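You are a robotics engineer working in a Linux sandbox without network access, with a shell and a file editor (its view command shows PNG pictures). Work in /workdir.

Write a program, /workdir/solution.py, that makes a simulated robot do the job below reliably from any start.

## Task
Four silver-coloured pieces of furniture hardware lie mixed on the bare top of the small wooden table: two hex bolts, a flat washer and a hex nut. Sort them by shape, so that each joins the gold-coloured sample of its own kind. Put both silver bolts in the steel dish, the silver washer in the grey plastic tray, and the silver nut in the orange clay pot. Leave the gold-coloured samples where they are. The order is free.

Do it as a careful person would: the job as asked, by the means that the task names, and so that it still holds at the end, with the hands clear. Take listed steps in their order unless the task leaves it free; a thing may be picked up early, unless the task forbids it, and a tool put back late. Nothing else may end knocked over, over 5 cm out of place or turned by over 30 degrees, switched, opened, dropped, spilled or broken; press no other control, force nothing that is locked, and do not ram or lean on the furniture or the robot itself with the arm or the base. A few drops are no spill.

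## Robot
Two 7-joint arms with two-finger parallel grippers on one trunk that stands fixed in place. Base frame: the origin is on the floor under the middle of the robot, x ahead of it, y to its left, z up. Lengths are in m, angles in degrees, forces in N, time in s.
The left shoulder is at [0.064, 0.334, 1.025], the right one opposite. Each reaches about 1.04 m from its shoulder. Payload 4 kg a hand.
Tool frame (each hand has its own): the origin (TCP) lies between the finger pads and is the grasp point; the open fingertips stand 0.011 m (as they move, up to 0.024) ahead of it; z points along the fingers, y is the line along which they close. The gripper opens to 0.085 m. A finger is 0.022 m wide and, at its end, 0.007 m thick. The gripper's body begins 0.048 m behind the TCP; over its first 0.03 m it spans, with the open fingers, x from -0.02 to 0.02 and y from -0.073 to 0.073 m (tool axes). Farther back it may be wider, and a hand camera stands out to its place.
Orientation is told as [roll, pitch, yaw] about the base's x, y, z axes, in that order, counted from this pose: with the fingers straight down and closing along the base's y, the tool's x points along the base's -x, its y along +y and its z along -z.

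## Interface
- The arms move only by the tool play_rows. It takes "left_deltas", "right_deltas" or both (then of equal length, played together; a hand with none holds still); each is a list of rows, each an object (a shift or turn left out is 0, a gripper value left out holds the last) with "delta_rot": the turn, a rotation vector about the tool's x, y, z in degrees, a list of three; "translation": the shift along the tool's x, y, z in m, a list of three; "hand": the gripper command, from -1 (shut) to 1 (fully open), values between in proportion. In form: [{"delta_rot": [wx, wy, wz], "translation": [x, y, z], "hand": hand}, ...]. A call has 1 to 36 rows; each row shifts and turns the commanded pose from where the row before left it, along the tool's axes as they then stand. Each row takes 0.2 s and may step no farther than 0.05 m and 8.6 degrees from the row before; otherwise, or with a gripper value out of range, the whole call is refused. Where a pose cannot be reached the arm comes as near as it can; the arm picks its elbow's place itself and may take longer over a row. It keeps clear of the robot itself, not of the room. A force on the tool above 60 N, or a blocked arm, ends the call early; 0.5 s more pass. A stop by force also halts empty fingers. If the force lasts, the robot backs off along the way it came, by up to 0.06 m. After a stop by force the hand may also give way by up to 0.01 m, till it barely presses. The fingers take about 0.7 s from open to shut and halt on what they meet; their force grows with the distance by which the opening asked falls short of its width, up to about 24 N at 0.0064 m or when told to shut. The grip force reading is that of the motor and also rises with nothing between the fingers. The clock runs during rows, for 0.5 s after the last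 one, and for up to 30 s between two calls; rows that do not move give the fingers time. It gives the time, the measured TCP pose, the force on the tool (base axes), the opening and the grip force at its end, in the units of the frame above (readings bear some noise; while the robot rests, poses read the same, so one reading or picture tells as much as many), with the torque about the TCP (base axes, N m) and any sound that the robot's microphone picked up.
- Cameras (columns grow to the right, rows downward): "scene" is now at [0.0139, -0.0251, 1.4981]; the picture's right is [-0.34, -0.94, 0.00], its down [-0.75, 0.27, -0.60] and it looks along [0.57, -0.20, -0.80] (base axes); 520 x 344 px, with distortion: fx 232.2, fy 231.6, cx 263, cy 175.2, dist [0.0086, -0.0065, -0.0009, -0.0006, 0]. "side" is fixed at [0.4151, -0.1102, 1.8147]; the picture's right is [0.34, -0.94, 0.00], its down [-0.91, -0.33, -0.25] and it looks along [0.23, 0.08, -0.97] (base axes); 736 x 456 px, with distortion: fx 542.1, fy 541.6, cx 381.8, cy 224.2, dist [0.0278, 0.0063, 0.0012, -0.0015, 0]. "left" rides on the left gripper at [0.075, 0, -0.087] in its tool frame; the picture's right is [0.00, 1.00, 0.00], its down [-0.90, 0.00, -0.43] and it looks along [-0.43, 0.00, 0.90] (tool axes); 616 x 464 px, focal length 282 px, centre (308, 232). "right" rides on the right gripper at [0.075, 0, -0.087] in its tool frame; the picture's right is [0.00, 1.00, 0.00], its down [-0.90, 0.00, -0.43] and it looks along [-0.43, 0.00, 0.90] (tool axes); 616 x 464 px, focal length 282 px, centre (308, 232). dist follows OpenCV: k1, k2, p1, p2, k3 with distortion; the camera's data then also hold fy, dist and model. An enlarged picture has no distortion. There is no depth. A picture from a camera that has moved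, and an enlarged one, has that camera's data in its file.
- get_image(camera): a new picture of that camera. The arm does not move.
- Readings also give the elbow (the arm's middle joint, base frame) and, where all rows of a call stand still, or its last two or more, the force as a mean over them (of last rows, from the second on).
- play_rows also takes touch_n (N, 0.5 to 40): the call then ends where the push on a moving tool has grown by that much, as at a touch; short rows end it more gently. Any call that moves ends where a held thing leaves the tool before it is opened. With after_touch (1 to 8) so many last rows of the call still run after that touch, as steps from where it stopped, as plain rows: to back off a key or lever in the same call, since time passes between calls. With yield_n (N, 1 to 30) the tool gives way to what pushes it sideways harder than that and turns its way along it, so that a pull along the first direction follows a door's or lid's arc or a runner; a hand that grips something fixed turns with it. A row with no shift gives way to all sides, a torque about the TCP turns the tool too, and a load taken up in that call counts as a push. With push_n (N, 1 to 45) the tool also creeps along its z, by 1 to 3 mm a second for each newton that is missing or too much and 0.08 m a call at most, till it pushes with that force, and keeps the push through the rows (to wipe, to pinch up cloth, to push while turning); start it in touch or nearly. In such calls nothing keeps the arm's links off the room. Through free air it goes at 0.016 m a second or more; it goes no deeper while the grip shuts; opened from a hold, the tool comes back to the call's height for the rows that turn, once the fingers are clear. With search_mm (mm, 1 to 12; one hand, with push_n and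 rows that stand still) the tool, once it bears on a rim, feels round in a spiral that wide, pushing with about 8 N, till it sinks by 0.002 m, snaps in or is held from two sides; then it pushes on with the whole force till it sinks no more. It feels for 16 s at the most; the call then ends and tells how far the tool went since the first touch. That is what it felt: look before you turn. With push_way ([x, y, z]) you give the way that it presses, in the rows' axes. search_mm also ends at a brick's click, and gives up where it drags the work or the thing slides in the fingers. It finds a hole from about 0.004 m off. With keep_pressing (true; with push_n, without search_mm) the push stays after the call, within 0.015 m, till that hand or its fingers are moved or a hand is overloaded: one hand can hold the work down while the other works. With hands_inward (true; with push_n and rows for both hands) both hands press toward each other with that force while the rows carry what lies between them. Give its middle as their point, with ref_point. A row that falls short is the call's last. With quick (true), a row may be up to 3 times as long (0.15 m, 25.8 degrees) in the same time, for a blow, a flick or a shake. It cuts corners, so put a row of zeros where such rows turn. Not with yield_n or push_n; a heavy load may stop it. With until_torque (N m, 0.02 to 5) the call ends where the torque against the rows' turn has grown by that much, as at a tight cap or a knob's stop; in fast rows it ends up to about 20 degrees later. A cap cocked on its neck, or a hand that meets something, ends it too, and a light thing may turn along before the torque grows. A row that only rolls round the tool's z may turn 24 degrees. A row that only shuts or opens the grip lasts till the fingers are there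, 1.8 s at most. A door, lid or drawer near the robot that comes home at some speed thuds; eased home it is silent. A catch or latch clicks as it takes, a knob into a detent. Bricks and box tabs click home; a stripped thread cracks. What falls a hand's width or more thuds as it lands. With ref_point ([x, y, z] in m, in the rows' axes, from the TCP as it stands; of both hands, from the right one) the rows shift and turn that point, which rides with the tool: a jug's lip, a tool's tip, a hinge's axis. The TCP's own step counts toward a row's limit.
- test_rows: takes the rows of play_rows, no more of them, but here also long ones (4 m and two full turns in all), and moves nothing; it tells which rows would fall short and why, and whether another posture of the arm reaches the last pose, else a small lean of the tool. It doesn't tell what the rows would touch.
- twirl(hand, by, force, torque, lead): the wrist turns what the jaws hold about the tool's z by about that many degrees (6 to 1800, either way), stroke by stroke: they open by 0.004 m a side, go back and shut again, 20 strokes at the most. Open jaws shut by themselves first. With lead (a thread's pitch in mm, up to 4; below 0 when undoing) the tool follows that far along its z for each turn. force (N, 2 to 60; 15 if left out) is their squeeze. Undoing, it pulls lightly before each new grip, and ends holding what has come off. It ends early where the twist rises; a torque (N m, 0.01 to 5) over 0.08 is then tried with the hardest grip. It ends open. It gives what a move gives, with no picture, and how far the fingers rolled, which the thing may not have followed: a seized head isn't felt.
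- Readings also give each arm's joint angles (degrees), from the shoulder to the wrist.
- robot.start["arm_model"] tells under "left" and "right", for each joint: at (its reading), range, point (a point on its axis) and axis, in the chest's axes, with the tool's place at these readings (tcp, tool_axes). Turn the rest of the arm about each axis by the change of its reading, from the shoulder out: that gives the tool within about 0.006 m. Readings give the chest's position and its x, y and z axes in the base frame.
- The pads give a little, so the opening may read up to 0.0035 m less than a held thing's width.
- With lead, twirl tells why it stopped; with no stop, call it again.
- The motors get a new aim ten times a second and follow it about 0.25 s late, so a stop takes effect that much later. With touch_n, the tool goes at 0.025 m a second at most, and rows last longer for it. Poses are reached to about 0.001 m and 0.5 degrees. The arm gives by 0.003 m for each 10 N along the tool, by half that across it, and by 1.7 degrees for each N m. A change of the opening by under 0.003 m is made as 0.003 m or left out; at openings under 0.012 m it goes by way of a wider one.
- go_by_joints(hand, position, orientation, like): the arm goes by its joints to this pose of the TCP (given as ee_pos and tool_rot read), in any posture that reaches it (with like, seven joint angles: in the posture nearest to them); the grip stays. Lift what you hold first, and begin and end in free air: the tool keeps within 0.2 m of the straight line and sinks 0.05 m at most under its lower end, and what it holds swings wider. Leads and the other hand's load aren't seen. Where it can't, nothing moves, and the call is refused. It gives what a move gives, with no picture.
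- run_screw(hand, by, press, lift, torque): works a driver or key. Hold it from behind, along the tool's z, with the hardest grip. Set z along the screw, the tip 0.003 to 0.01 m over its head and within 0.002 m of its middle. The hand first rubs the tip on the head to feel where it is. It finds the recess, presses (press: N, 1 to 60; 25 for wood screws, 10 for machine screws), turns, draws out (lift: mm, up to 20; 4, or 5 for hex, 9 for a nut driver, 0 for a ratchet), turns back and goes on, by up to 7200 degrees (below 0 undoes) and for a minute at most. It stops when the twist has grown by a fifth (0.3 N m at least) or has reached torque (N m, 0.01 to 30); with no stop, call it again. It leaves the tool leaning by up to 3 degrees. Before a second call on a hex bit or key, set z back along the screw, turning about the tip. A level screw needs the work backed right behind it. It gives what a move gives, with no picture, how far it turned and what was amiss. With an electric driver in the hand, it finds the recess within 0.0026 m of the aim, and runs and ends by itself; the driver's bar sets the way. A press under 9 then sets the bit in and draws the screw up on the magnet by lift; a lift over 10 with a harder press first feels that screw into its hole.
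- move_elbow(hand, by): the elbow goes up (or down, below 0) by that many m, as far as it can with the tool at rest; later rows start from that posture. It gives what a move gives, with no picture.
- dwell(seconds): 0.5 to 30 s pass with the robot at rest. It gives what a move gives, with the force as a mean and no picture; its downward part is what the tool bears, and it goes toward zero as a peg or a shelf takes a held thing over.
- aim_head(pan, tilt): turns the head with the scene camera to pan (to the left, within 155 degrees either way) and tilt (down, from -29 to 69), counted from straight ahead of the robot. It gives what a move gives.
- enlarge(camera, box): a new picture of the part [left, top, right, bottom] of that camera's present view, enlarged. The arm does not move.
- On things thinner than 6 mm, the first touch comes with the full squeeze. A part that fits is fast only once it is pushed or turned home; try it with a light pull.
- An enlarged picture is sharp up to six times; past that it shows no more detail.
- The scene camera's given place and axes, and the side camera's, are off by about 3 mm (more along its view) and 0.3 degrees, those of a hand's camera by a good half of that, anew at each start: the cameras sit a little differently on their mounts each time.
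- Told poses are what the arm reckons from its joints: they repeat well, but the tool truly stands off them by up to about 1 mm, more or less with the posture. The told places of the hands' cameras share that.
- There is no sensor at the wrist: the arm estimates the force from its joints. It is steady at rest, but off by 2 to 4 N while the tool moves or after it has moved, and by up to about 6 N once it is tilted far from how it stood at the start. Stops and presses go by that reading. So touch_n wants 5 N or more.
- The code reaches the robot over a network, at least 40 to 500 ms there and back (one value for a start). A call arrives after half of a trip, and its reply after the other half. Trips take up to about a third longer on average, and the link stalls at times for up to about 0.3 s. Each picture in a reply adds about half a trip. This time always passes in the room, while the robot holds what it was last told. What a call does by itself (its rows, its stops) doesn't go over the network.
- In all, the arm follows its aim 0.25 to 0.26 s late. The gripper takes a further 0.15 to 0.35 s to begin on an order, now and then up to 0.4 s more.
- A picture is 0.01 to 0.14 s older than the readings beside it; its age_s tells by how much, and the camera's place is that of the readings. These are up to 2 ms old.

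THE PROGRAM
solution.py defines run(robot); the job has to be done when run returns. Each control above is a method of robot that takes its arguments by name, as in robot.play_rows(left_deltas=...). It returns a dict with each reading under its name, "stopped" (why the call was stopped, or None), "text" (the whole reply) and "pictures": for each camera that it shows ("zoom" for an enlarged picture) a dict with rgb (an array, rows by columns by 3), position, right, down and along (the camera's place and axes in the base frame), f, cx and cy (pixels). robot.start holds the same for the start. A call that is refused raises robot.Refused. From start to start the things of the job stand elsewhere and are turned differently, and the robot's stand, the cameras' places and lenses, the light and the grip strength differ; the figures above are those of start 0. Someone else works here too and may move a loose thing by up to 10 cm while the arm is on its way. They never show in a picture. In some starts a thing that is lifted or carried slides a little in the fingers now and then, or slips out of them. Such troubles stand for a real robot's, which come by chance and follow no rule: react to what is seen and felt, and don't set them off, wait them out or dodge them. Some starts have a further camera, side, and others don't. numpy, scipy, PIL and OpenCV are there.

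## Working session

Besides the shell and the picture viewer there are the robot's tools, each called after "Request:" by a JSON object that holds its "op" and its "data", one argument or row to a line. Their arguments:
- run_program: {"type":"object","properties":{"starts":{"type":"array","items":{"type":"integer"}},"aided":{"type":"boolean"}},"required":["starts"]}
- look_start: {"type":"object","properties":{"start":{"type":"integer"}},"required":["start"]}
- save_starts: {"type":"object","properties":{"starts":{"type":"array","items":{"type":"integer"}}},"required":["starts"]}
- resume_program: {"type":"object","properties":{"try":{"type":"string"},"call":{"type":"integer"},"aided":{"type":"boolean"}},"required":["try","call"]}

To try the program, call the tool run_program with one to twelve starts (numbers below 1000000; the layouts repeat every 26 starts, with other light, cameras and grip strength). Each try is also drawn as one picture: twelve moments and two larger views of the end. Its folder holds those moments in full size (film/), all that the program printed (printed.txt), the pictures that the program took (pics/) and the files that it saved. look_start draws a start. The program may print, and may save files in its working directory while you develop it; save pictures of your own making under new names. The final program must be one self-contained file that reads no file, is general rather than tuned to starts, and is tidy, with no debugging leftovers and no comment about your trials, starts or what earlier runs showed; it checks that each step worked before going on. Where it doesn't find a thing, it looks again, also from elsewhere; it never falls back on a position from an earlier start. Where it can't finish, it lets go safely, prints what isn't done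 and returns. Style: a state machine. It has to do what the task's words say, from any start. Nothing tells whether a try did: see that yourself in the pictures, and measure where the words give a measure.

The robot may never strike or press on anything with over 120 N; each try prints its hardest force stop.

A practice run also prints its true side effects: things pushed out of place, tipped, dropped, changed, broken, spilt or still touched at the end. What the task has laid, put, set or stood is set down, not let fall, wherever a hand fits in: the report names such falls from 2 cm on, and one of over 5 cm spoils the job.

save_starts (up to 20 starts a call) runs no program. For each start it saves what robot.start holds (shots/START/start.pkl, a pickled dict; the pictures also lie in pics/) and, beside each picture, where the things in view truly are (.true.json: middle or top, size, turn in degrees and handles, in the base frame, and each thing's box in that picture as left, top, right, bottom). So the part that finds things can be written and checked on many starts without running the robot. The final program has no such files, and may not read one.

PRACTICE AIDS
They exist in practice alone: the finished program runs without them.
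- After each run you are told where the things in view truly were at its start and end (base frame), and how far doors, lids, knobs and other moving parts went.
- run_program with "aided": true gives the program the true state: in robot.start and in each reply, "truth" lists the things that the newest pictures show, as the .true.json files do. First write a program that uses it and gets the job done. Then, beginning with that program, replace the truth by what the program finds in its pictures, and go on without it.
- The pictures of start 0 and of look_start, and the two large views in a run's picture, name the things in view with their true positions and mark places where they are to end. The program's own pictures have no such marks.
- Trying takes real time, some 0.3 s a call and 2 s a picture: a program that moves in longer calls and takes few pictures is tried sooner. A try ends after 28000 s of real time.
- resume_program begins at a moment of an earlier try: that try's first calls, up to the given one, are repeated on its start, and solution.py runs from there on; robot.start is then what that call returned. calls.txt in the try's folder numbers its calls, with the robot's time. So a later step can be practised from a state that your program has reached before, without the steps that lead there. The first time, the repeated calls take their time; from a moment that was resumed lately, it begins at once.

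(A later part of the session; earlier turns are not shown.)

```bash
cd /workdir && ls -la . src && cat src/a_geometry.py
```

```text
.:
total 76
drwxr-xr-x  8 agent agent 4096 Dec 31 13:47 .
drwxr-xr-x 22 root  root  4096 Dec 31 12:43 ..
-rw-r--r--  1 agent agent 1266 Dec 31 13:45 dbg.py
-rw-r--r--  1 agent agent  329 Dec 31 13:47 ed.py
-rw-r--r--  1 agent agent 1608 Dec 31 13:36 head.txt
-rw-r--r--  1 agent agent 1315 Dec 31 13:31 kin.py
-rw-r--r--  1 agent agent 1684 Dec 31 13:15 lib.py
-rw-r--r--  1 agent agent  480 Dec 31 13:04 mont.py
-rw-r--r--  1 agent agent 2986 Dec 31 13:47 offline.py
drwxr-xr-x  2 agent agent 4096 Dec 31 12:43 pics
-rw-r--r--  1 agent agent 1217 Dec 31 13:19 room.py
drwxr-xr-x  5 agent agent 4096 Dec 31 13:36 runs
drwxr-xr-x 42 agent agent 4096 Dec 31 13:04 shots
-rw-r--r--  1 agent agent 3378 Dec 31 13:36 solution.py
drwxr-xr-x  2 agent agent 4096 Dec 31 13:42 src
drwxr-xr-x  3 agent agent 4096 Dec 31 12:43 start0
-rw-r--r--  1 agent agent  611 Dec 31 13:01 summ.py
drwxr-xr-x  2 agent agent 4096 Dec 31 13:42 v

src:
total 44
drwxr-xr-x 2 agent agent  4096 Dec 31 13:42 .
drwxr-xr-x 8 agent agent  4096 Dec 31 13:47 ..
-rw-r--r-- 1 agent agent 10930 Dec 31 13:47 a_geometry.py
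-rw-r--r-- 1 agent agent 12443 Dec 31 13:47 c_motion.py
-rw-r--r-- 1 agent agent  7901 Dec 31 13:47 d_plan.py
"""Sort two silver bolts, a washer and a nut into the vessels that hold their gold samples.

The left arm folds away and the right arm does the work. A state machine finds the table,
the vessels and the parts in pictures, plans each grip together with its set-down against
a model of the corner, and checks every step by sight or feel before it goes on.
Lengths are in metres and angles in radians, except where the robot wants degrees.
"""
import itertools
from collections import Counter
from dataclasses import dataclass, field, replace

import cv2
import numpy as np
from scipy.spatial.transform import Rotation

DEG = np.pi / 180
UP = np.array([0.0, 0.0, 1.0])

VESSEL_FOR = {"bolt": "dish", "washer": "tray", "nut": "pot"}
WANTED = Counter(bolt=2, washer=1, nut=1)

# Sizes of the furniture and the things.
TOP = 0.800
TABLE_HALF = np.array([0.25, 0.30])
TRAY_HALF = np.array([0.094, 0.062])
FLOOR = {"dish": 0.004, "tray": 0.003, "pot": 0.005}
HEIGHT = {"dish": 0.031, "tray": 0.034, "pot": 0.078,
          "bolt": 0.020, "washer": 0.003, "nut": 0.013}
RADIUS = {"dish": 0.055, "tray": 0.113, "pot": 0.043,
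          "bolt": 0.028, "washer": 0.020, "nut": 0.014}
NUT_FLATS = 0.024
HEAD_LENGTH, HEAD_RADIUS, SHANK_RADIUS, BOLT_AXIS = 0.008, 0.011, 0.006, 0.009

# Fixtures round the table as rounded boxes: low corner, high corner, rounding.
# x and y count from the middle of the table, z from the floor.
FIXTURES = [
    ((0.25, -3.0, 0.0), (1.0, 3.0, 3.0), 0.0),         # wall
    ((0.21, -0.065, 1.16), (0.3, 0.065, 1.34), 0.0),   # gas alarm
    ((0.24, 0.0, 1.3), (0.24, 0.0, 3.0), 0.015),       # its conduit
    ((-0.435, 0.32, 0.0), (0.3, 1.1, 3.0), 0.0),       # furnace
    ((-0.51, 0.34, 0.6), (-0.4, 1.1, 1.2), 0.0),       # its controls
    ((0.035, 0.24, 1.10), (0.035, 0.4, 3.0), 0.06),    # its flue
]
# The robot's own mast, head and deck, in the base frame.
TRUNK = [
    ((-0.04, 0.0, 0.7), (-0.02, 0.0, 1.5), 0.035),
    ((-0.02, 0.0, 1.5), (0.0, 0.0, 1.52), 0.09),
    ((-0.15, -0.55, 0.6), (0.17, 0.55, 0.76), 0.0),
]

# A pose is [x, y, z, tilt_x, tilt_y, spin]: the place of the point TIP ahead of the TCP,
# a level rotation vector, and a turn about the vertical that is never wrapped.
TIP = 0.024
FINGERS_DOWN = np.diag([-1.0, 1.0, -1.0])
FULL_OPENING = 0.085
PAD_HALF = 0.011
CAMERA_PLACE = np.array([0.075, 0.0, -0.087 - TIP])


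class Setback(Exception):
    """A step did not work out; the message says what was seen or felt."""


@dataclass
class Thing:
    """A part or a vessel. A bolt's yaw points at its head, a nut's at a corner."""
    kind: str
    xy: np.ndarray
    yaw: float = 0.0
    length: float = 0.051
    base: float = 0.0
    contents: list = field(default_factory=list)

    def place(self, points):
        """Own frame to base frame."""
        return points @ turn(self.yaw).T + [*self.xy, TOP + self.base]

    def local(self, xy):
        return (xy - self.xy) @ turn(self.yaw)[:2, :2]

    def outside(self, xy):
        """How far places lie outside the thing, seen from above."""
        own = self.local(xy)
        if self.kind == "tray":
            return (np.abs(own) - TRAY_HALF).max(-1)
        return norm(own) - RADIUS[self.kind]

    def heights(self, xy):
        """Height of the thing's upper side over the table at these places."""
        own = self.local(xy)
        tall = HEIGHT[self.kind]
        if self.kind == "pot":
            return np.interp(norm(own), [0.023, 0.0335, 0.038, 0.0385, 0.043],
                             [FLOOR["pot"], 0.062, 0.062, tall, tall], right=0)
        if self.kind == "dish":
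            return np.interp(norm(own), [0.037, 0.052, 0.055],
                             [FLOOR["dish"], tall, tall], right=0)
        if self.kind == "tray":
            return np.interp(self.outside(xy), [-0.007, -0.004, 0],
                             [FLOOR["tray"], tall, tall], right=0)
        if self.kind == "bolt":
            along, across = own[..., 0], np.abs(own[..., 1])
            radius = np.where(along > self.length / 2 - HEAD_LENGTH, HEAD_RADIUS, SHANK_RADIUS)
            crown = BOLT_AXIS + np.sqrt(np.maximum(radius ** 2 - across ** 2, 0))
            return (self.base + crown) * (across < radius) * (np.abs(along) < self.length / 2)
        return (self.base + tall) * (self.outside(xy) < 0)

    def surface(self):
        """Points on a part, in the base frame."""
        if self.kind != "bolt":
            radius = RADIUS[self.kind]
            return self.place(np.vstack([ring(radius, 0), ring(radius / 2, 0),
                                         ring(radius, HEIGHT[self.kind])]))
        end = self.length / 2
        rings = [ring(SHANK_RADIUS, s, 8) for s in np.linspace(-end, end - HEAD_LENGTH, 6)]
        rings += [ring(BOLT_AXIS, s, 8) for s in (end - HEAD_LENGTH, end)]
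        return self.place(np.vstack(rings)[:, [2, 0, 1]] + BOLT_AXIS * UP)

    def middle(self):
        return self.place(HEIGHT[self.kind] / 2 * UP)


def norm(vectors):
    return np.linalg.norm(vectors, axis=-1)


def bearing(vectors):
    return np.arctan2(vectors[..., 1], vectors[..., 0])


def wrap(angle, period=2 * np.pi):
    return (angle + period / 2) % period - period / 2


def turn(yaw):
    c, s = np.cos(yaw), np.sin(yaw)
    return np.array([[c, -s, 0], [s, c, 0], [0, 0, 1]])


def ring(radius, z, count=24):
    angles = np.arange(count) * 2 * np.pi / count
    return np.stack([radius * np.cos(angles), radius * np.sin(angles), np.full(count, z)], 1)


def combinations(*axes):
    return np.array(list(itertools.product(*axes)), float)


def lattice(low, high, step):
    """Places in a rectangle, as an array of rows (along x) by columns (along y) by 2."""
    axes = [np.arange(a, b + step / 2, step) for a, b in zip(low, high)]
    return np.stack(np.meshgrid(*axes, indexing="ij"), -1)


def attitude(poses):
    """Tool axes (as matrix columns) of one pose or of many."""
    tilt = Rotation.from_rotvec(poses[..., 3:] * [1, 1, 0])
    spin = Rotation.from_rotvec(poses[..., 3:] * UP)
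    return (tilt * spin).as_matrix() @ FINGERS_DOWN


def tool_axes(angles):
    """Tool axes from rows of yaw, lean (along the closing line) and pitch (about it)."""
    return Rotation.from_euler("ZXY", angles).as_matrix() @ FINGERS_DOWN


def carried(poses, points):
    """Where points that ride with the tool are at one pose or at many."""
    return points @ np.swapaxes(attitude(poses), -1, -2) + poses[..., None, :3]


def raised(pose, by):
    return pose + [0, 0, by, 0, 0, 0]


def fingertip_reach(opening):
    """How far the fingertips stand ahead of the pose's point; they swing on links."""
    return np.sqrt(0.0575 ** 2 - (opening / 2 - 0.0055) ** 2) - 0.033 - TIP


def finger_points(opening):
    """Points on the edges of the fingers and their links, in tool axes."""
    face, tip = opening / 2, fingertip_reach(opening)
    knuckle = (face + 0.031, tip - 0.050)
    root = (0.067, np.interp(opening, [0, 0.05, 0.085], [-0.088, -0.100, -0.112]))
    edges = [
        (PAD_HALF, (face, tip), (face + 0.007, tip)),
        (PAD_HALF / 3, (face, tip), (face + 0.007, tip)),
        (PAD_HALF, (face + 0.007, tip), (face + 0.007, tip - 0.038)),
        (0.007, (face + 0.013, tip - 0.007), (face + 0.013, tip - 0.037)),
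        (0.008, (face + 0.013, tip - 0.037), (face + 0.021, tip - 0.0415)),
        (0.012, (face + 0.023, tip - 0.0425), (face + 0.030, tip - 0.046)),
        (0.012, knuckle, root),
        (0.004, knuckle, root),
        (0.019, (face + 0.006, tip - 0.060), (0.015, -0.105)),
    ]
    side = [(x, *point) for x, a, b in edges
            for point in np.linspace(a, b, int(norm(np.subtract(a, b)) / 0.005) + 2)]
    return np.vstack([np.array(side) * mirror for mirror in combinations((1, -1), (1, -1), [1])])


def body_points():
    """Points on the rest of the hand: barrel, wrist, plug box, camera and sensor housing."""
    boxes = [((-0.054, -0.017, -0.145), (-0.036, 0.017, -0.108)),
             ((0.066, -0.014, -0.140), (0.098, 0.014, -0.108)),
             ((0.045, -0.046, -0.191), (0.079, 0.046, -0.164))]
    rings = [(0.039, -0.127), (0.040, -0.19), (0.044, -0.23), (0.048, -0.27),
             (0.055, -0.31), (0.055, -0.35), (0.045, -0.38)]
    return np.vstack([*(ring(radius, z, 16) for radius, z in rings),
                      *(combinations(*np.linspace(a, b, 3).T) for a, b in boxes)])


def hand_points(opening):
    return np.vstack([finger_points(opening), body_points()])


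def thinned(points, cell=0.012):
    """Fewer points that still span the same shape."""
    points = points[np.argsort(-norm(points[:, :2]))]
    return points[np.unique(np.round(points / cell), axis=0, return_index=True)[1]]


class Relief:
    """Height map of the table top with some things on it."""
    STEP = 0.001

    def __init__(self, table, things):
        self.low = table - TABLE_HALF - 0.08
        places = lattice(self.low, table + TABLE_HALF + 0.08, self.STEP)
        heights = np.zeros(places.shape[:2], np.float32)
        for thing in itertools.chain(things, *(t.contents for t in things)):
            ends = (thing.xy - self.low)[:, None] + np.array([-1.1, 1.1]) * RADIUS[thing.kind]
            patch = tuple(slice(*end) for end in np.maximum(ends / self.STEP, 0).astype(int))
            heights[patch] = np.maximum(heights[patch], thing.heights(places[patch]))
        self.widened = {0: heights + TOP}

    def rise(self, points, margin):
        """How far each set of points must go up to clear the things, widened by a margin."""
        cells = round(margin / self.STEP)
        if cells not in self.widened:
            disc = cv2.getStructuringElement(cv2.MORPH_ELLIPSE, (2 * cells + 1,) * 2)
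            self.widened[cells] = cv2.dilate(self.widened[0], disc)
        heights = self.widened[cells]
        index = tuple(np.clip((points[..., k] - self.low[k]) / self.STEP + 0.5,
                              0, heights.shape[k] - 1).astype(np.int32) for k in (0, 1))
        return (heights[index] - points[..., 2]).max(-1)


class World:
    """What is known of the corner: where the table is and what stands on and round it."""

    def __init__(self, table):
        self.table = table
        self.vessels = {}
        self.parts = []
        self.idle_arm = []

    def relief(self, without=None):
        parts = [part for part in self.parts if part is not without]
        return Relief(self.table, [*self.vessels.values(), *parts])

    def gap(self, points):
        """Distance of each point from the nearest fixture or other part of the robot."""
        shift = np.append(self.table, 0)
        boxes = [(low + shift, high + shift, r) for low, high, r in FIXTURES]
        return np.min([norm(points - np.clip(points, low, high)) - r
                       for low, high, r in boxes + TRUNK + self.idle_arm], axis=0)

    def off_table(self, xy):
        return (np.abs(xy - self.table) - TABLE_HALF).max(-1)
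```

```bash
cd /workdir && cat src/c_motion.py
```

```text
# ----------------------------------------------------------------------------------------
# Moving
# ----------------------------------------------------------------------------------------

def between(poses, step=0.02, angle=7 * DEG):
    """A chain of poses cut into rows; the first pose is left out."""
    rows = []
    for a, b in zip(poses, poses[1:]):
        count = max(norm(b[:3] - a[:3]) / step,
                    (norm(b[3:5] - a[3:5]) + abs(b[5] - a[5])) / angle, 1)
        rows.extend(np.linspace(a, b, int(np.ceil(count)) + 1)[1:])
    return np.array(rows)


class Arm:
    """One arm: its kinematics, its newest readings and the pose it was last told."""
    WRIST_REACH = 0.729
    HAND_LENGTH = 0.3095 + TIP
    MAX_TWIST = 150 * DEG
    LINK_RADIUS = 0.05
    ROOM_GAP = 0.010

    def __init__(self, robot, side):
        self.robot, self.side = robot, side
        model = robot.start["arm_model"][side]
        origin = np.array(robot.start["chest position"])
        chest = np.array(robot.start["chest axes"])
        self.zero = np.radians(model["at"])
        self.limits = np.radians(model["range"])
        self.pivots = np.array(model["point"]) @ chest + origin
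        self.axes = np.array(model["axis"]) @ chest
        self.axes /= norm(self.axes)[:, None]
        self.zero_tool = Rotation.from_matrix((model["tool_axes"] @ chest).T).as_matrix()
        self.zero_tip = model["tcp"] @ chest + origin + TIP * self.zero_tool[:, 2]
        self.shoulder = np.append(self.pivots[0, :2], self.pivots[1, 2])
        self.note(robot.start)
        self.pose = self.measured

    def note(self, reply):
        axes = Rotation.from_euler("xyz", reply[f"{self.side}_tool_rot"], degrees=True)
        axes = axes.as_matrix() @ FINGERS_DOWN
        self.measured = self.pose_from(reply[f"{self.side}_ee_pos"] + TIP * axes[:, 2], axes)
        self.joints = np.radians(reply[f"{self.side}_joint angles"])
        self.opening = reply[f"{self.side}_opening"]

    def heading(self, places):
        return bearing(places[..., :2] - self.shoulder[:2])

    def outward(self, poses):
        """The tilt that points the fingers away from the shoulder."""
        heading = self.heading(poses)
        return np.stack([np.sin(heading), -np.cos(heading)], -1)

    def twist(self, poses):
        """Spin away from the middle of the wrist's range, where the camera is outermost."""
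        return poses[..., 5] - self.heading(poses) + np.pi

    def pose_from(self, places, axes):
        hinge = np.cross(-UP, axes[..., 2])
        sine = np.maximum(norm(hinge), 1e-9)
        tilt = hinge * (np.arctan2(sine, -axes[..., 2, 2]) / sine)[..., None]
        level = Rotation.from_rotvec(-tilt).as_matrix() @ axes @ FINGERS_DOWN
        middle = self.heading(places) - np.pi
        tilt[..., 2] = middle + wrap(bearing(level[..., 0]) - middle)
        return np.concatenate([places, tilt], -1)

    def overreach(self, poses):
        wrist = poses[..., :3] - self.HAND_LENGTH * attitude(poses)[..., 2]
        return norm(wrist - self.shoulder) - self.WRIST_REACH

    def within_reach(self, poses):
        """The same places, with the fingers tilted outward as far as the reach needs."""
        poses = np.array(poses, float)
        for _ in range(8):
            lack = np.clip(self.overreach(poses) / self.HAND_LENGTH, 0, 0.25)
            poses[..., 3:5] += self.outward(poses) * lack[..., None]
        return poses

    def leaned_clear(self, poses, world, shape):
        """The same places, with the hand leaning toward the shoulder as far as it must to
        reach them and to keep off the fixtures."""
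        poses = self.within_reach(poses)
        shape = thinned(shape)
        tight = np.arange(len(poses))
        for _ in range(20):
            tight = tight[world.gap(carried(poses[tight], shape)).min(-1) < self.ROOM_GAP]
            if not len(tight):
                break
            poses[tight, 3:5] += 1.5 * DEG * self.outward(poses[tight])
        return poses

    def forward(self, joints):
        """Tip, tool axes, and each joint's pivot and axis."""
        rotation, shift, pivots, axes = np.eye(3), np.zeros(3), [], []
        steps = Rotation.from_rotvec(self.axes * (joints - self.zero)[:, None]).as_matrix()
        for pivot, axis, step in zip(self.pivots, self.axes, steps):
            pivots.append(rotation @ pivot + shift)
            axes.append(rotation @ axis)
            shift = shift + rotation @ (pivot - step @ pivot)
            rotation = rotation @ step
        return (rotation @ self.zero_tip + shift, rotation @ self.zero_tool,
                np.array(pivots), np.array(axes))

    def inverse(self, joints, pose):
        """The posture that reaches a near pose with the least joint motion, or None."""
        wanted = attitude(pose)
        for _ in range(12):
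            tip, tool, pivots, axes = self.forward(joints)
            error = np.append(pose[:3] - tip, Rotation.from_matrix(wanted @ tool.T).as_rotvec())
            if np.abs(error).max() < 3e-4:
                return joints
            jacobian = np.hstack([np.cross(axes, tip - pivots), axes])
            joints = joints + jacobian @ np.linalg.solve(
                jacobian.T @ jacobian + 1e-4 * np.eye(6), error)
        return None

    def links(self, joints):
        """Points along the middle of the arm, from the shoulder to the hand's barrel."""
        tip, tool, pivots, _ = self.forward(joints)
        chain = [pivots[1], pivots[3], pivots[5], tip - 0.2 * tool[:, 2]]
        return np.vstack([np.linspace(a, b, count, endpoint=False)
                          for a, b, count in zip(chain, chain[1:], (10, 8, 4))])

    def can_follow(self, poses, world, shape):
        """Whether hand and arm stay clear of the room and of the joints' limits."""
        gaps = world.gap(carried(np.vstack([self.pose, poses]), thinned(shape))).min(-1)
        if gaps.min() < min(self.ROOM_GAP - 0.003, gaps[0] - 0.002):
            return False
        joints, links = self.joints, [self.links(self.joints)]
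        for pose in poses:
            before, joints = joints, self.inverse(joints, pose)
            if joints is None or np.abs(joints - before).max() > 25 * DEG:
                return False
            if np.minimum(joints - self.limits[:, 0], self.limits[:, 1] - joints).min() < 5 * DEG:
                return False
            links.append(self.links(joints))
        gaps = world.gap(np.array(links)).min(-1) - self.LINK_RADIUS
        return gaps.min() >= min(self.ROOM_GAP, gaps[0] - 0.002)

    def play(self, poses, opening=None, **options):
        """Go through poses, a row each. Gives None on arrival, else why it fell short."""
        for first in range(0, len(poses), 36):
            chain = np.vstack([self.pose, poses[first:first + 36]])
            axes = attitude(chain)
            tcp = chain[:, :3] - TIP * axes[:, :, 2]
            hand = {} if opening is None else {"hand": 2 * float(opening) / FULL_OPENING - 1}
            rows = [{"translation": (shift @ a).tolist(),
                     "delta_rot": Rotation.from_matrix(a.T @ b).as_rotvec(degrees=True).tolist(),
                     **hand}
                    for shift, a, b in zip(np.diff(tcp, axis=0), axes, axes[1:])]
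            reply = self.robot.play_rows(**{f"{self.side}_deltas": rows}, **options)
            self.note(reply)
            self.measured[5] = self.nearest(chain)[5] + wrap(
                self.measured[5] - self.nearest(chain)[5])
            stopped = reply["stopped"]
            if not stopped and norm(self.measured[:3] - chain[-1, :3]) > 0.005:
                stopped = "the hand ended off its aim"
            if stopped:
                self.pose = self.nearest(chain) if "row's line" in stopped else self.measured
                return stopped
            self.pose = chain[-1]
        return None

    def nearest(self, chain):
        """The pose along a chain that is most like the measured one."""
        fine = np.vstack([chain[0], between(chain, 0.0003, DEG)])
        return fine[np.argmin(norm(wrap(fine - self.measured) * [1, 1, 1, 0.02, 0.02, 0.02]))]

    def set_opening(self, opening):
        return self.play(self.pose[None], opening)

    def swing_gap(self, joints, world):
        """Least distance from the room while the joints turn evenly to a posture."""
        gaps = []
        for posture in np.linspace(self.joints, joints, 16)[1:]:
            tip, tool, _, _ = self.forward(posture)
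            gaps.append(world.gap(hand_points(self.opening) @ tool.T + tip).min())
            gaps.append(world.gap(self.links(posture)).min() - self.LINK_RADIUS)
        return min(gaps)

    def swing(self, joints):
        tip, tool, _, _ = self.forward(joints)
        angles = Rotation.from_matrix(tool @ FINGERS_DOWN).as_euler("xyz", degrees=True)
        reply = self.robot.go_by_joints(
            hand=self.side, position=(tip - TIP * tool[:, 2]).tolist(),
            orientation=angles.tolist(), like=np.degrees(joints).tolist())
        self.note(reply)
        self.pose = self.measured
        if reply["stopped"] or np.abs(self.joints - joints).max() > 45 * DEG:
            raise Setback(f"the {self.side} arm did not reach its posture")
        self.pose = self.pose_from(tip, tool)


def routes(world, start, goal, avoid):
    """Chains of poses from start to goal, the shortest and least exposed first."""
    spots = list(world.table + lattice((-0.2, -0.25), (0.2, 0.25), 0.05).reshape(-1, 2))
    fronts = [np.array([world.table[0] - 0.2, np.clip(end[1], *world.table[1] + [-0.27, 0.15])])
              for end in (start, goal)]
    found = []
    for vias in [[], fronts, *([spot] for spot in spots)]:
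        places = np.array([start[:2], *vias, goal[:2]])
        way = np.cumsum([0, *(norm(np.diff(places, axis=0)) + 1e-4)])
        chain = start + np.outer(way / way[-1], goal - start)
        chain[:, :2] = places
        track = np.stack([np.interp(np.linspace(0, way[-1], 40), way, c) for c in places.T], 1)
        exposed = [vessel.outside(track) < 0.025 for vessel in avoid]
        if avoid:
            exposed.append(world.off_table(track) > -0.04)
        cost = way[-1] * (1 + 5 * np.sum(exposed) / len(track)) + 0.02 * len(vias)
        found.append((cost, chain))
        if len(vias) == 1:
            turn_at_via = [np.append(chain[1, :3], end[3:]) for end in (start, goal)]
            found.append((cost + 0.05, np.array([start, *turn_at_via, goal])))
    return [chain for _, chain in sorted(found, key=lambda pair: pair[0])]


def plan_travel(arm, world, goal, shape, clearance, avoid=(), tries=40):
    """Rows that go up, over the things and to a goal (or just over it), or None."""
    relief = world.relief()
    for chain in routes(world, arm.pose, goal, avoid)[:tries]:
        poses = np.vstack([arm.pose, between(chain)])
        needed = poses[:, 2] + clearance + relief.rise(
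            carried(arm.leaned_clear(poses, world, shape), shape), 0.014)
        rows = np.arange(len(poses))
        ramped = (needed - 0.015 * np.abs(rows - rows[:, None])).max(1)
        poses[:, 2] = np.maximum(poses[:, 2], ramped)
        climb = between([arm.pose, poses[0]], 0.015)
        poses = arm.leaned_clear(np.vstack([climb, poses]), world, shape)
        poses = between(np.vstack([arm.pose, poses]), 0.035, 8.4 * DEG)
        if arm.can_follow(poses, world, shape):
            return poses
    return None


def viewpoints(arm, world, target, distance):
    """Poses that show a point in the free part of the hand camera's view, steepest first."""
    sight = np.array([-np.sin(13 * DEG), 0, np.cos(13 * DEG)])
    heading = arm.heading(target)
    grid = combinations(np.arange(-90, 91, 30), np.arange(-30, 31, 10), np.arange(-10, 61, 5))
    axes = tool_axes(grid * DEG + [heading - np.pi, 0, 0])
    rays = axes @ sight
    poses = arm.pose_from(target - distance * rays - axes @ CAMERA_PLACE, axes)
    wrist = np.array([[0, 0, -0.25], [0, 0, -arm.HAND_LENGTH]])
    fit = ((arm.overreach(poses) < 0) & (poses[:, 2] > TOP + 0.05)
           & (world.gap(carried(poses, wrist)).min(-1) > arm.LINK_RADIUS + 0.03))
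    poses, rays = poses[fit], rays[fit]
    cost = np.arccos(-rays[:, 2].clip(-1, 1)) + 0.15 * np.abs(arm.twist(poses))
    shape = hand_points(FULL_OPENING)
    return (pose for pose in poses[np.argsort(cost)]
            if world.gap(carried(pose, shape)).min() > 0.03)
```

```bash
cd /workdir && cat src/d_plan.py && cat offline.py && cat lib.py && cat ed.py && cat mont.py
```

```text
# ----------------------------------------------------------------------------------------
# Choosing grips and set-downs
# ----------------------------------------------------------------------------------------

@dataclass
class Grip:
    """How a part is taken: the pose, the opening before the grip, and the width between."""
    part: Thing
    pose: np.ndarray
    angles: np.ndarray
    opening: float
    width: float
    cost: float

    def in_hand(self, points):
        return (points - self.pose[:3]) @ attitude(self.pose)


@dataclass
class Style:
    """A family of grips. The part turns by `skew` as the fingers shut on it."""
    yaws: tuple
    leans: tuple
    pitches: np.ndarray
    width: float
    opening: float
    contact_height: float
    fingertip_height: float
    along: float = 0.0
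    skew: float = 0.0
    cost: float = 0.0


def grip_styles(part):
    """The ways to take a part, the plainest first."""
    pitches = np.arange(-55, 56, 5)
    styles = []
    for play, cost in ((0.016, 0.0), (0.009, 0.7)):
        if part.kind == "washer":
            width = 2 * RADIUS["washer"]
            styles.append(Style(range(0, 360, 10), (0,), np.arange(-30, 31, 2), width,
                                width + play, 0.003, 0.0005, cost=cost))
        elif part.kind == "nut":
            styles += [Style(range(0, 360, 60), (-6, 0, 6), pitches, NUT_FLATS,
                             NUT_FLATS + play + abs(skew) / 5000, 0.010, 0.003,
                             skew=skew * DEG, cost=cost + abs(skew) / 6) for skew in (0, -15, 15)]
        else:
            styles.append(Style((90, 270), (-5, 0, 5), pitches, part.length,
                                part.length + play + 0.004, BOLT_AXIS, 0.002, cost=cost + 1.5))
            styles += [Style((0, 180), (-12, -6, 0, 6, 12), pitches, 2 * SHANK_RADIUS,
                             0.016 + play + abs(skew) / 2500, BOLT_AXIS, 0.002,
                             part.length / 2 - 0.024, skew * DEG, cost + abs(skew) / 7)
                       for skew in (0, -15, 15, -30, 30, -45, 45)]
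    return sorted(styles, key=lambda style: style.cost)


def pad_middle(pitch, depth):
    """Level offset from the tip of the middle of a pitched pad, so high over its low corner."""
    slope = np.maximum(np.abs(np.tan(pitch)), 1e-6)
    corner = PAD_HALF * np.cos(pitch)
    span = np.minimum(2 * PAD_HALF / np.cos(pitch), depth * (slope + 1 / slope))
    return np.sign(pitch) * (corner + depth * slope - span / 2)


def grips_in_style(arm, world, relief, part, style):
    """The grips of one style that are in reach and touch nothing else."""
    held = replace(part, yaw=part.yaw + style.skew)
    angles = combinations(style.yaws, style.leans, style.pitches) * DEG + [held.yaw, 0, 0]
    yaw, lean, pitch = angles.T
    axes = tool_axes(angles)
    ahead = np.stack([np.cos(yaw), np.sin(yaw), 0 * yaw], 1)
    places = (part.place(np.array([style.along, 0, style.fingertip_height]))
              - ahead * pad_middle(pitch, style.contact_height - style.fingertip_height)[:, None])
    tips = np.vstack([finger_points(style.opening), finger_points(style.width)])
    places[:, 2] -= (axes[:, 2] @ tips.T).min(1)
    poses = arm.pose_from(places, axes)
    cost = (style.cost + (40 if part.kind == "washer" else 4) * pitch ** 2 + 40 * lean ** 2
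            + 0.15 * arm.twist(poses) ** 2)

    shape = hand_points(style.opening)
    fit = np.flatnonzero((arm.overreach(poses) < 0) & (np.abs(arm.twist(poses)) < arm.MAX_TWIST))
    if not len(fit):
        return []
    points = carried(poses[fit], shape)
    room = sum(relief.rise(points, margin) < 0 for margin in (0.002, 0.004, 0.007, 0.014))
    gap = world.gap(carried(poses[fit], thinned(shape))).min(-1)
    cost[fit] += np.array([np.inf, 3, 1.2, 0.4, 0])[room]
    cost[fit] += np.where(gap > arm.ROOM_GAP, 120 * np.maximum(0.022 - gap, 0), np.inf)
    return [Grip(held, poses[i], angles[i], style.opening, style.width, cost[i])
            for i in fit if np.isfinite(cost[i])]


def possible_grips(arm, world, relief, part):
    grips = []
    for style in grip_styles(part):
        if len(grips) > 20 and grips[20].cost < style.cost:
            break
        grips += grips_in_style(arm, world, relief, part, style)
        grips.sort(key=lambda grip: grip.cost)
    return grips


def set_downs(arm, world, relief, grip, release):
    """Lowest poses in which the hand can let a part go in its vessel: (cost, pose) pairs."""
    vessel = world.vessels[VESSEL_FOR[grip.part.kind]]
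    half_height = HEIGHT[grip.part.kind] / 2
    span, step, margin, off_centre = {"pot": ((0.008, 0.008), 0.002, 0.001, 300),
                                      "dish": ((0.030, 0.030), 0.003, 0.002, 20),
                                      "tray": ((0.060, 0.020), 0.010, 0.008, 5)}[vessel.kind]
    offsets = lattice(-np.array(span), span, step).reshape(-1, 2)
    offsets = offsets[norm(offsets) <= max(span)]
    spots = vessel.place(np.column_stack([offsets, np.full(len(offsets), FLOOR[vessel.kind])]))
    spot_cost = off_centre * norm(offsets)
    if vessel.kind == "tray":
        for other in vessel.contents:
            spot_cost += 100 * np.maximum(0.055 - norm(spots[:, :2] - other.xy), 0)

    lined_up = vessel.kind == "dish" and vessel.contents
    first = vessel.contents[0].yaw if lined_up else arm.heading(vessel.xy)
    angles = [(yaw, *tilt) for yaw in first + np.arange(0, 360, 15) * DEG
              for tilt in {tuple(grip.angles[1:]), (0, 0)}]
    middle = grip.in_hand(grip.part.middle())
    part = grip.in_hand(grip.part.surface())
    shape = np.vstack([hand_points(release), part])
    inside = np.tile(np.append(vessel.xy, TOP + 0.55 * HEIGHT[vessel.kind]), (len(angles), 1))
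    poses = arm.leaned_clear(arm.pose_from(inside, tool_axes(angles)), world, shape)
    poses = poses[np.abs(arm.twist(poses)) < arm.MAX_TWIST]

    low_parts = np.vstack([finger_points(release), part]) - middle
    choices = []
    for axes in attitude(poses):
        fall = relief.rise(low_parts @ axes.T + spots[:, None], margin) - half_height
        cost = spot_cost + fall_cost(fall)
        if vessel.kind != "pot":
            heading = bearing(axes @ attitude(grip.pose).T @ turn(grip.part.yaw)[:, 0])
            lying = replace(grip.part, yaw=heading).surface() - grip.part.place(np.zeros(3))
            cost += 300 * relief.rise(lying + spots[:, None], margin)
        choices.append((np.argmin(cost), cost.min() - fall_cost(fall[np.argmin(cost)])))
    best, cost = map(np.array, zip(*choices))
    for _ in range(3):
        poses[:, :3] = spots[best] - attitude(poses) @ middle
        lift = relief.rise(carried(poses, shape), margin) + 0.001
        poses[:, 2] += lift
        poses = arm.leaned_clear(poses, world, shape)
    return sorted(zip(cost + fall_cost(lift - half_height), poses), key=lambda pair: pair[0])


def fall_cost(fall):
    return 0.6 * (fall / 0.01) ** 2


def release_opening(kind, width):
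    return min(width + (0.005 if kind == "nut" else 0.007), FULL_OPENING)


def ranked_grips(arm, world, part):
    """Grips in the order of their own cost plus that of the best set-down they allow."""
    relief = world.relief(without=part)
    prices, ranked = {}, []
    for grip in possible_grips(arm, world, relief, part):
        side = round((grip.angles[0] - grip.part.yaw) / DEG) if part.kind == "bolt" else 0
        hold = (side, *np.round(grip.angles[1:] / (5 * DEG)))
        if hold not in prices and len(prices) < (40 if part.kind == "nut" else 10):
            options = set_downs(arm, world, relief, grip, release_opening(part.kind, grip.width))
            prices[hold] = options[0][0] if options else np.inf
        total = grip.cost + prices.get(hold, 20)
        if np.isfinite(total):
            ranked.append((total, grip))
    return [grip for _, grip in sorted(ranked, key=lambda pair: pair[0])]
import sys,time
from lib import load,truth
exec(''.join(open(f'src/{f}.py').read() for f in ['a_geometry','c_motion','d_plan']))
STAND={2:(0,-.05),7:(0,-.05),11:(0,-.05),3:(.05,0),13:(.1,0),12:(-.2,.3),16:(-.25,.25),19:(-.25,.25),21:(-.25,.25)}
NAMES={'clay pot':'pot','steel parts dish':'dish','mini paint tray':'tray','hex bolt':'bolt','hex nut':'nut','flat washer':'washer'}
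def true_table(n): return np.array([.75,-.08])+STAND.get(n%26,(0,0))
def true_world(n):
    w=World(true_table(n))
    for t in truth(n):
        k=NAMES.get(t['name'])
        if not k: continue
        th=Thing(k,np.array(t['centre'][:2]),(t['yaw']+(90 if k=='tray' else 180))*DEG,t['size'][0])
        if k in FLOOR: w.vessels[k]=th
        elif t['foot_top_z'][0]<.802: w.parts.append(th)
    for p,v in VESSEL_FOR.items():
        V=w.vessels[v]; V.contents=[Thing(p,V.xy+([.04,0] if v=='tray' else 0),np.pi/2,base=FLOOR[v])]
    return w
class R: pass
def go(arm,poses):
    for p in poses: arm.joints=arm.inverse(arm.joints,p)
    arm.pose=poses[-1]
if __name__=='__main__':
  for n in map(int,sys.argv[1:]):
    r=R(); r.start=load(n); arm=Arm(r,'right'); w=true_world(n)
    arm.joints=np.radians([20,5,0,90,0,80,0]); t,a,_,_=arm.forward(arm.joints); arm.pose=arm.pose_from(t,a)
    for part in list(w.parts):
        t0=time.time()
        for v in itertools.islice(viewpoints(arm,w,part.middle(),.22),8):
            P=plan_travel(arm,w,v,hand_points(.085),.03,tries=6)
            if P is not None: go(arm,P); break
        else: print('NO VIEW')
        gs=ranked_grips(arm,w,part); t1=time.time()
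        for i,g in enumerate(gs[:20]):
            P=plan_travel(arm,w,g.pose,hand_points(g.opening),.02)
            if P is not None:
                P=np.vstack([P,arm.leaned_clear(between([P[-1],g.pose]),w,hand_points(g.opening))])
                if arm.can_follow(P,w,hand_points(g.opening)): go(arm,P); break
        else: print(n,part.kind,'NO GRIP',len(gs)); continue
        w.parts=[p for p in w.parts if p is not part]
        rel=release_opening(part.kind,g.width); shape=np.vstack([hand_points(rel),g.in_hand(g.part.surface())])
        V=w.vessels[VESSEL_FOR[part.kind]]
        for j,(c,p) in enumerate(set_downs(arm,w,w.relief(),g,rel)):
            P=plan_travel(arm,w,p,shape,.015,[v for v in w.vessels.values() if v is not V])
            if P is not None:
                P=np.vstack([P,arm.leaned_clear(between([P[-1],p]),w,shape)])
                if arm.can_follow(P,w,shape): go(arm,P); break
        else: print(n,part.kind,'NO DROP'); continue
        m=carried(p,g.in_hand(part.middle())[None])[0]
        if i or j or g.cost>1 or part.kind=='nut' or m[2]>.826: print(n,part.kind,'#%d'%i,'rel',round(wrap(g.angles[0]-part.yaw)/DEG),np.round(g.angles[1:]/DEG),'op%.0f c%.1f'%(g.opening*1000,g.cost),'| #%d'%j,'fall %.0f'%((m[2]-TOP-FLOOR[V.kind]-HEIGHT[part.kind]/2)*1000),np.round((m[:2]-V.xy)*1000),'tilt %.0f'%(norm(p[3:5])/DEG),'t %.1f %.1f'%(t1-t0,time.time()-t1))
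import pickle,json,glob,cv2,numpy as np
def load(n): return pickle.load(open(f'/workdir/shots/{n}/start.pkl','rb'))
def truth(n):
    T={}
    for f in glob.glob(f'/workdir/shots/{n}/pics/*.true.json'):
        for t in json.load(open(f))['things']: T[(t['name'],tuple(t['centre']))]=t
    return list(T.values())
def proj(p,X):
    d=np.asarray(X,float)-np.array(p['position'])
    z=d@np.array(p['along']); x=d@np.array(p['right'])/z; y=d@np.array(p['down'])/z
    if p.get('dist') is not None:
        k1,k2,p1,p2,k3=p['dist']; r=x*x+y*y; s=1+k1*r+k2*r*r+k3*r**3
        x,y=x*s+2*p1*x*y+p2*(r+2*x*x),y*s+p1*(r+2*y*y)+2*p2*x*y
    return np.stack([p['f']*x+p['cx'],p.get('fy',p['f'])*y+p['cy']],-1)
def ray(p,uv):
    K=np.array([[p['f'],0,p['cx']],[0,p.get('fy',p['f']),p['cy']],[0,0,1]])
    q=cv2.undistortPoints(np.array(uv,float).reshape(-1,1,2),K,np.array(p.get('dist',np.zeros(5)),float))[0,0]
    d=q[0]*np.array(p['right'])+q[1]*np.array(p['down'])+np.array(p['along']); return d/np.linalg.norm(d)
def tri(obs):
    A=np.zeros((3,3));b=np.zeros(3)
    for p,uv in obs:
        d=ray(p,uv);M=np.eye(3)-np.outer(d,d);A+=M;b+=M@np.array(p['position'])
    X=np.linalg.solve(A,b); return X,[np.round(proj(p,X)-uv,1) for p,uv in obs]
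def ortho(p,x0,x1,y0,y1,res,z=0.8):
    xs=np.arange(x1,x0,-res);ys=np.arange(y1,y0,-res)
    X=np.stack([*np.meshgrid(xs,ys,indexing='ij'),np.full((len(xs),len(ys)),z)],-1)
    uv=proj(p,X).astype(np.float32)
    return cv2.remap(p['rgb'],uv[...,0],uv[...,1],cv2.INTER_LINEAR)
def grid(ims,cols):
    ims=list(ims)
    while len(ims)%cols: ims.append(ims[0]*0)
    return np.vstack([np.hstack(ims[i:i+cols]) for i in range(0,len(ims),cols)])

def sub(f,a,b):
    s=open(f).read(); assert s.count(a)==1,(f,a,s.count(a)); open(f,'w').write(s.replace(a,b))
def cut(f,a,b,new):
    s=open(f).read(); i=s.index(a); j=s.index(b,i) if b else len(s); open(f,'w').write(s[:i]+new+s[j:])
G,V,M,P,S=['src/%s.py'%n for n in ('a_geometry','b_vision','c_motion','d_plan','e_machine')]
import pickle,sys,cv2,numpy as np
cam=sys.argv[1]; ns=[int(x) for x in sys.argv[4:]]; cols=int(sys.argv[3])
ims=[]
for n in ns:
    s=pickle.load(open(f'shots/{n}/start.pkl','rb'))
    if cam not in s['pictures']: continue
    im=s['pictures'][cam]['rgb'][:,:,::-1].copy()
    cv2.putText(im,str(n),(5,25),0,0.9,(0,255,255),2); ims.append(im)
while len(ims)%cols: ims.append(ims[0]*0)
cv2.imwrite(sys.argv[2],np.vstack([np.hstack(ims[i:i+cols]) for i in range(0,len(ims),cols)]))
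```

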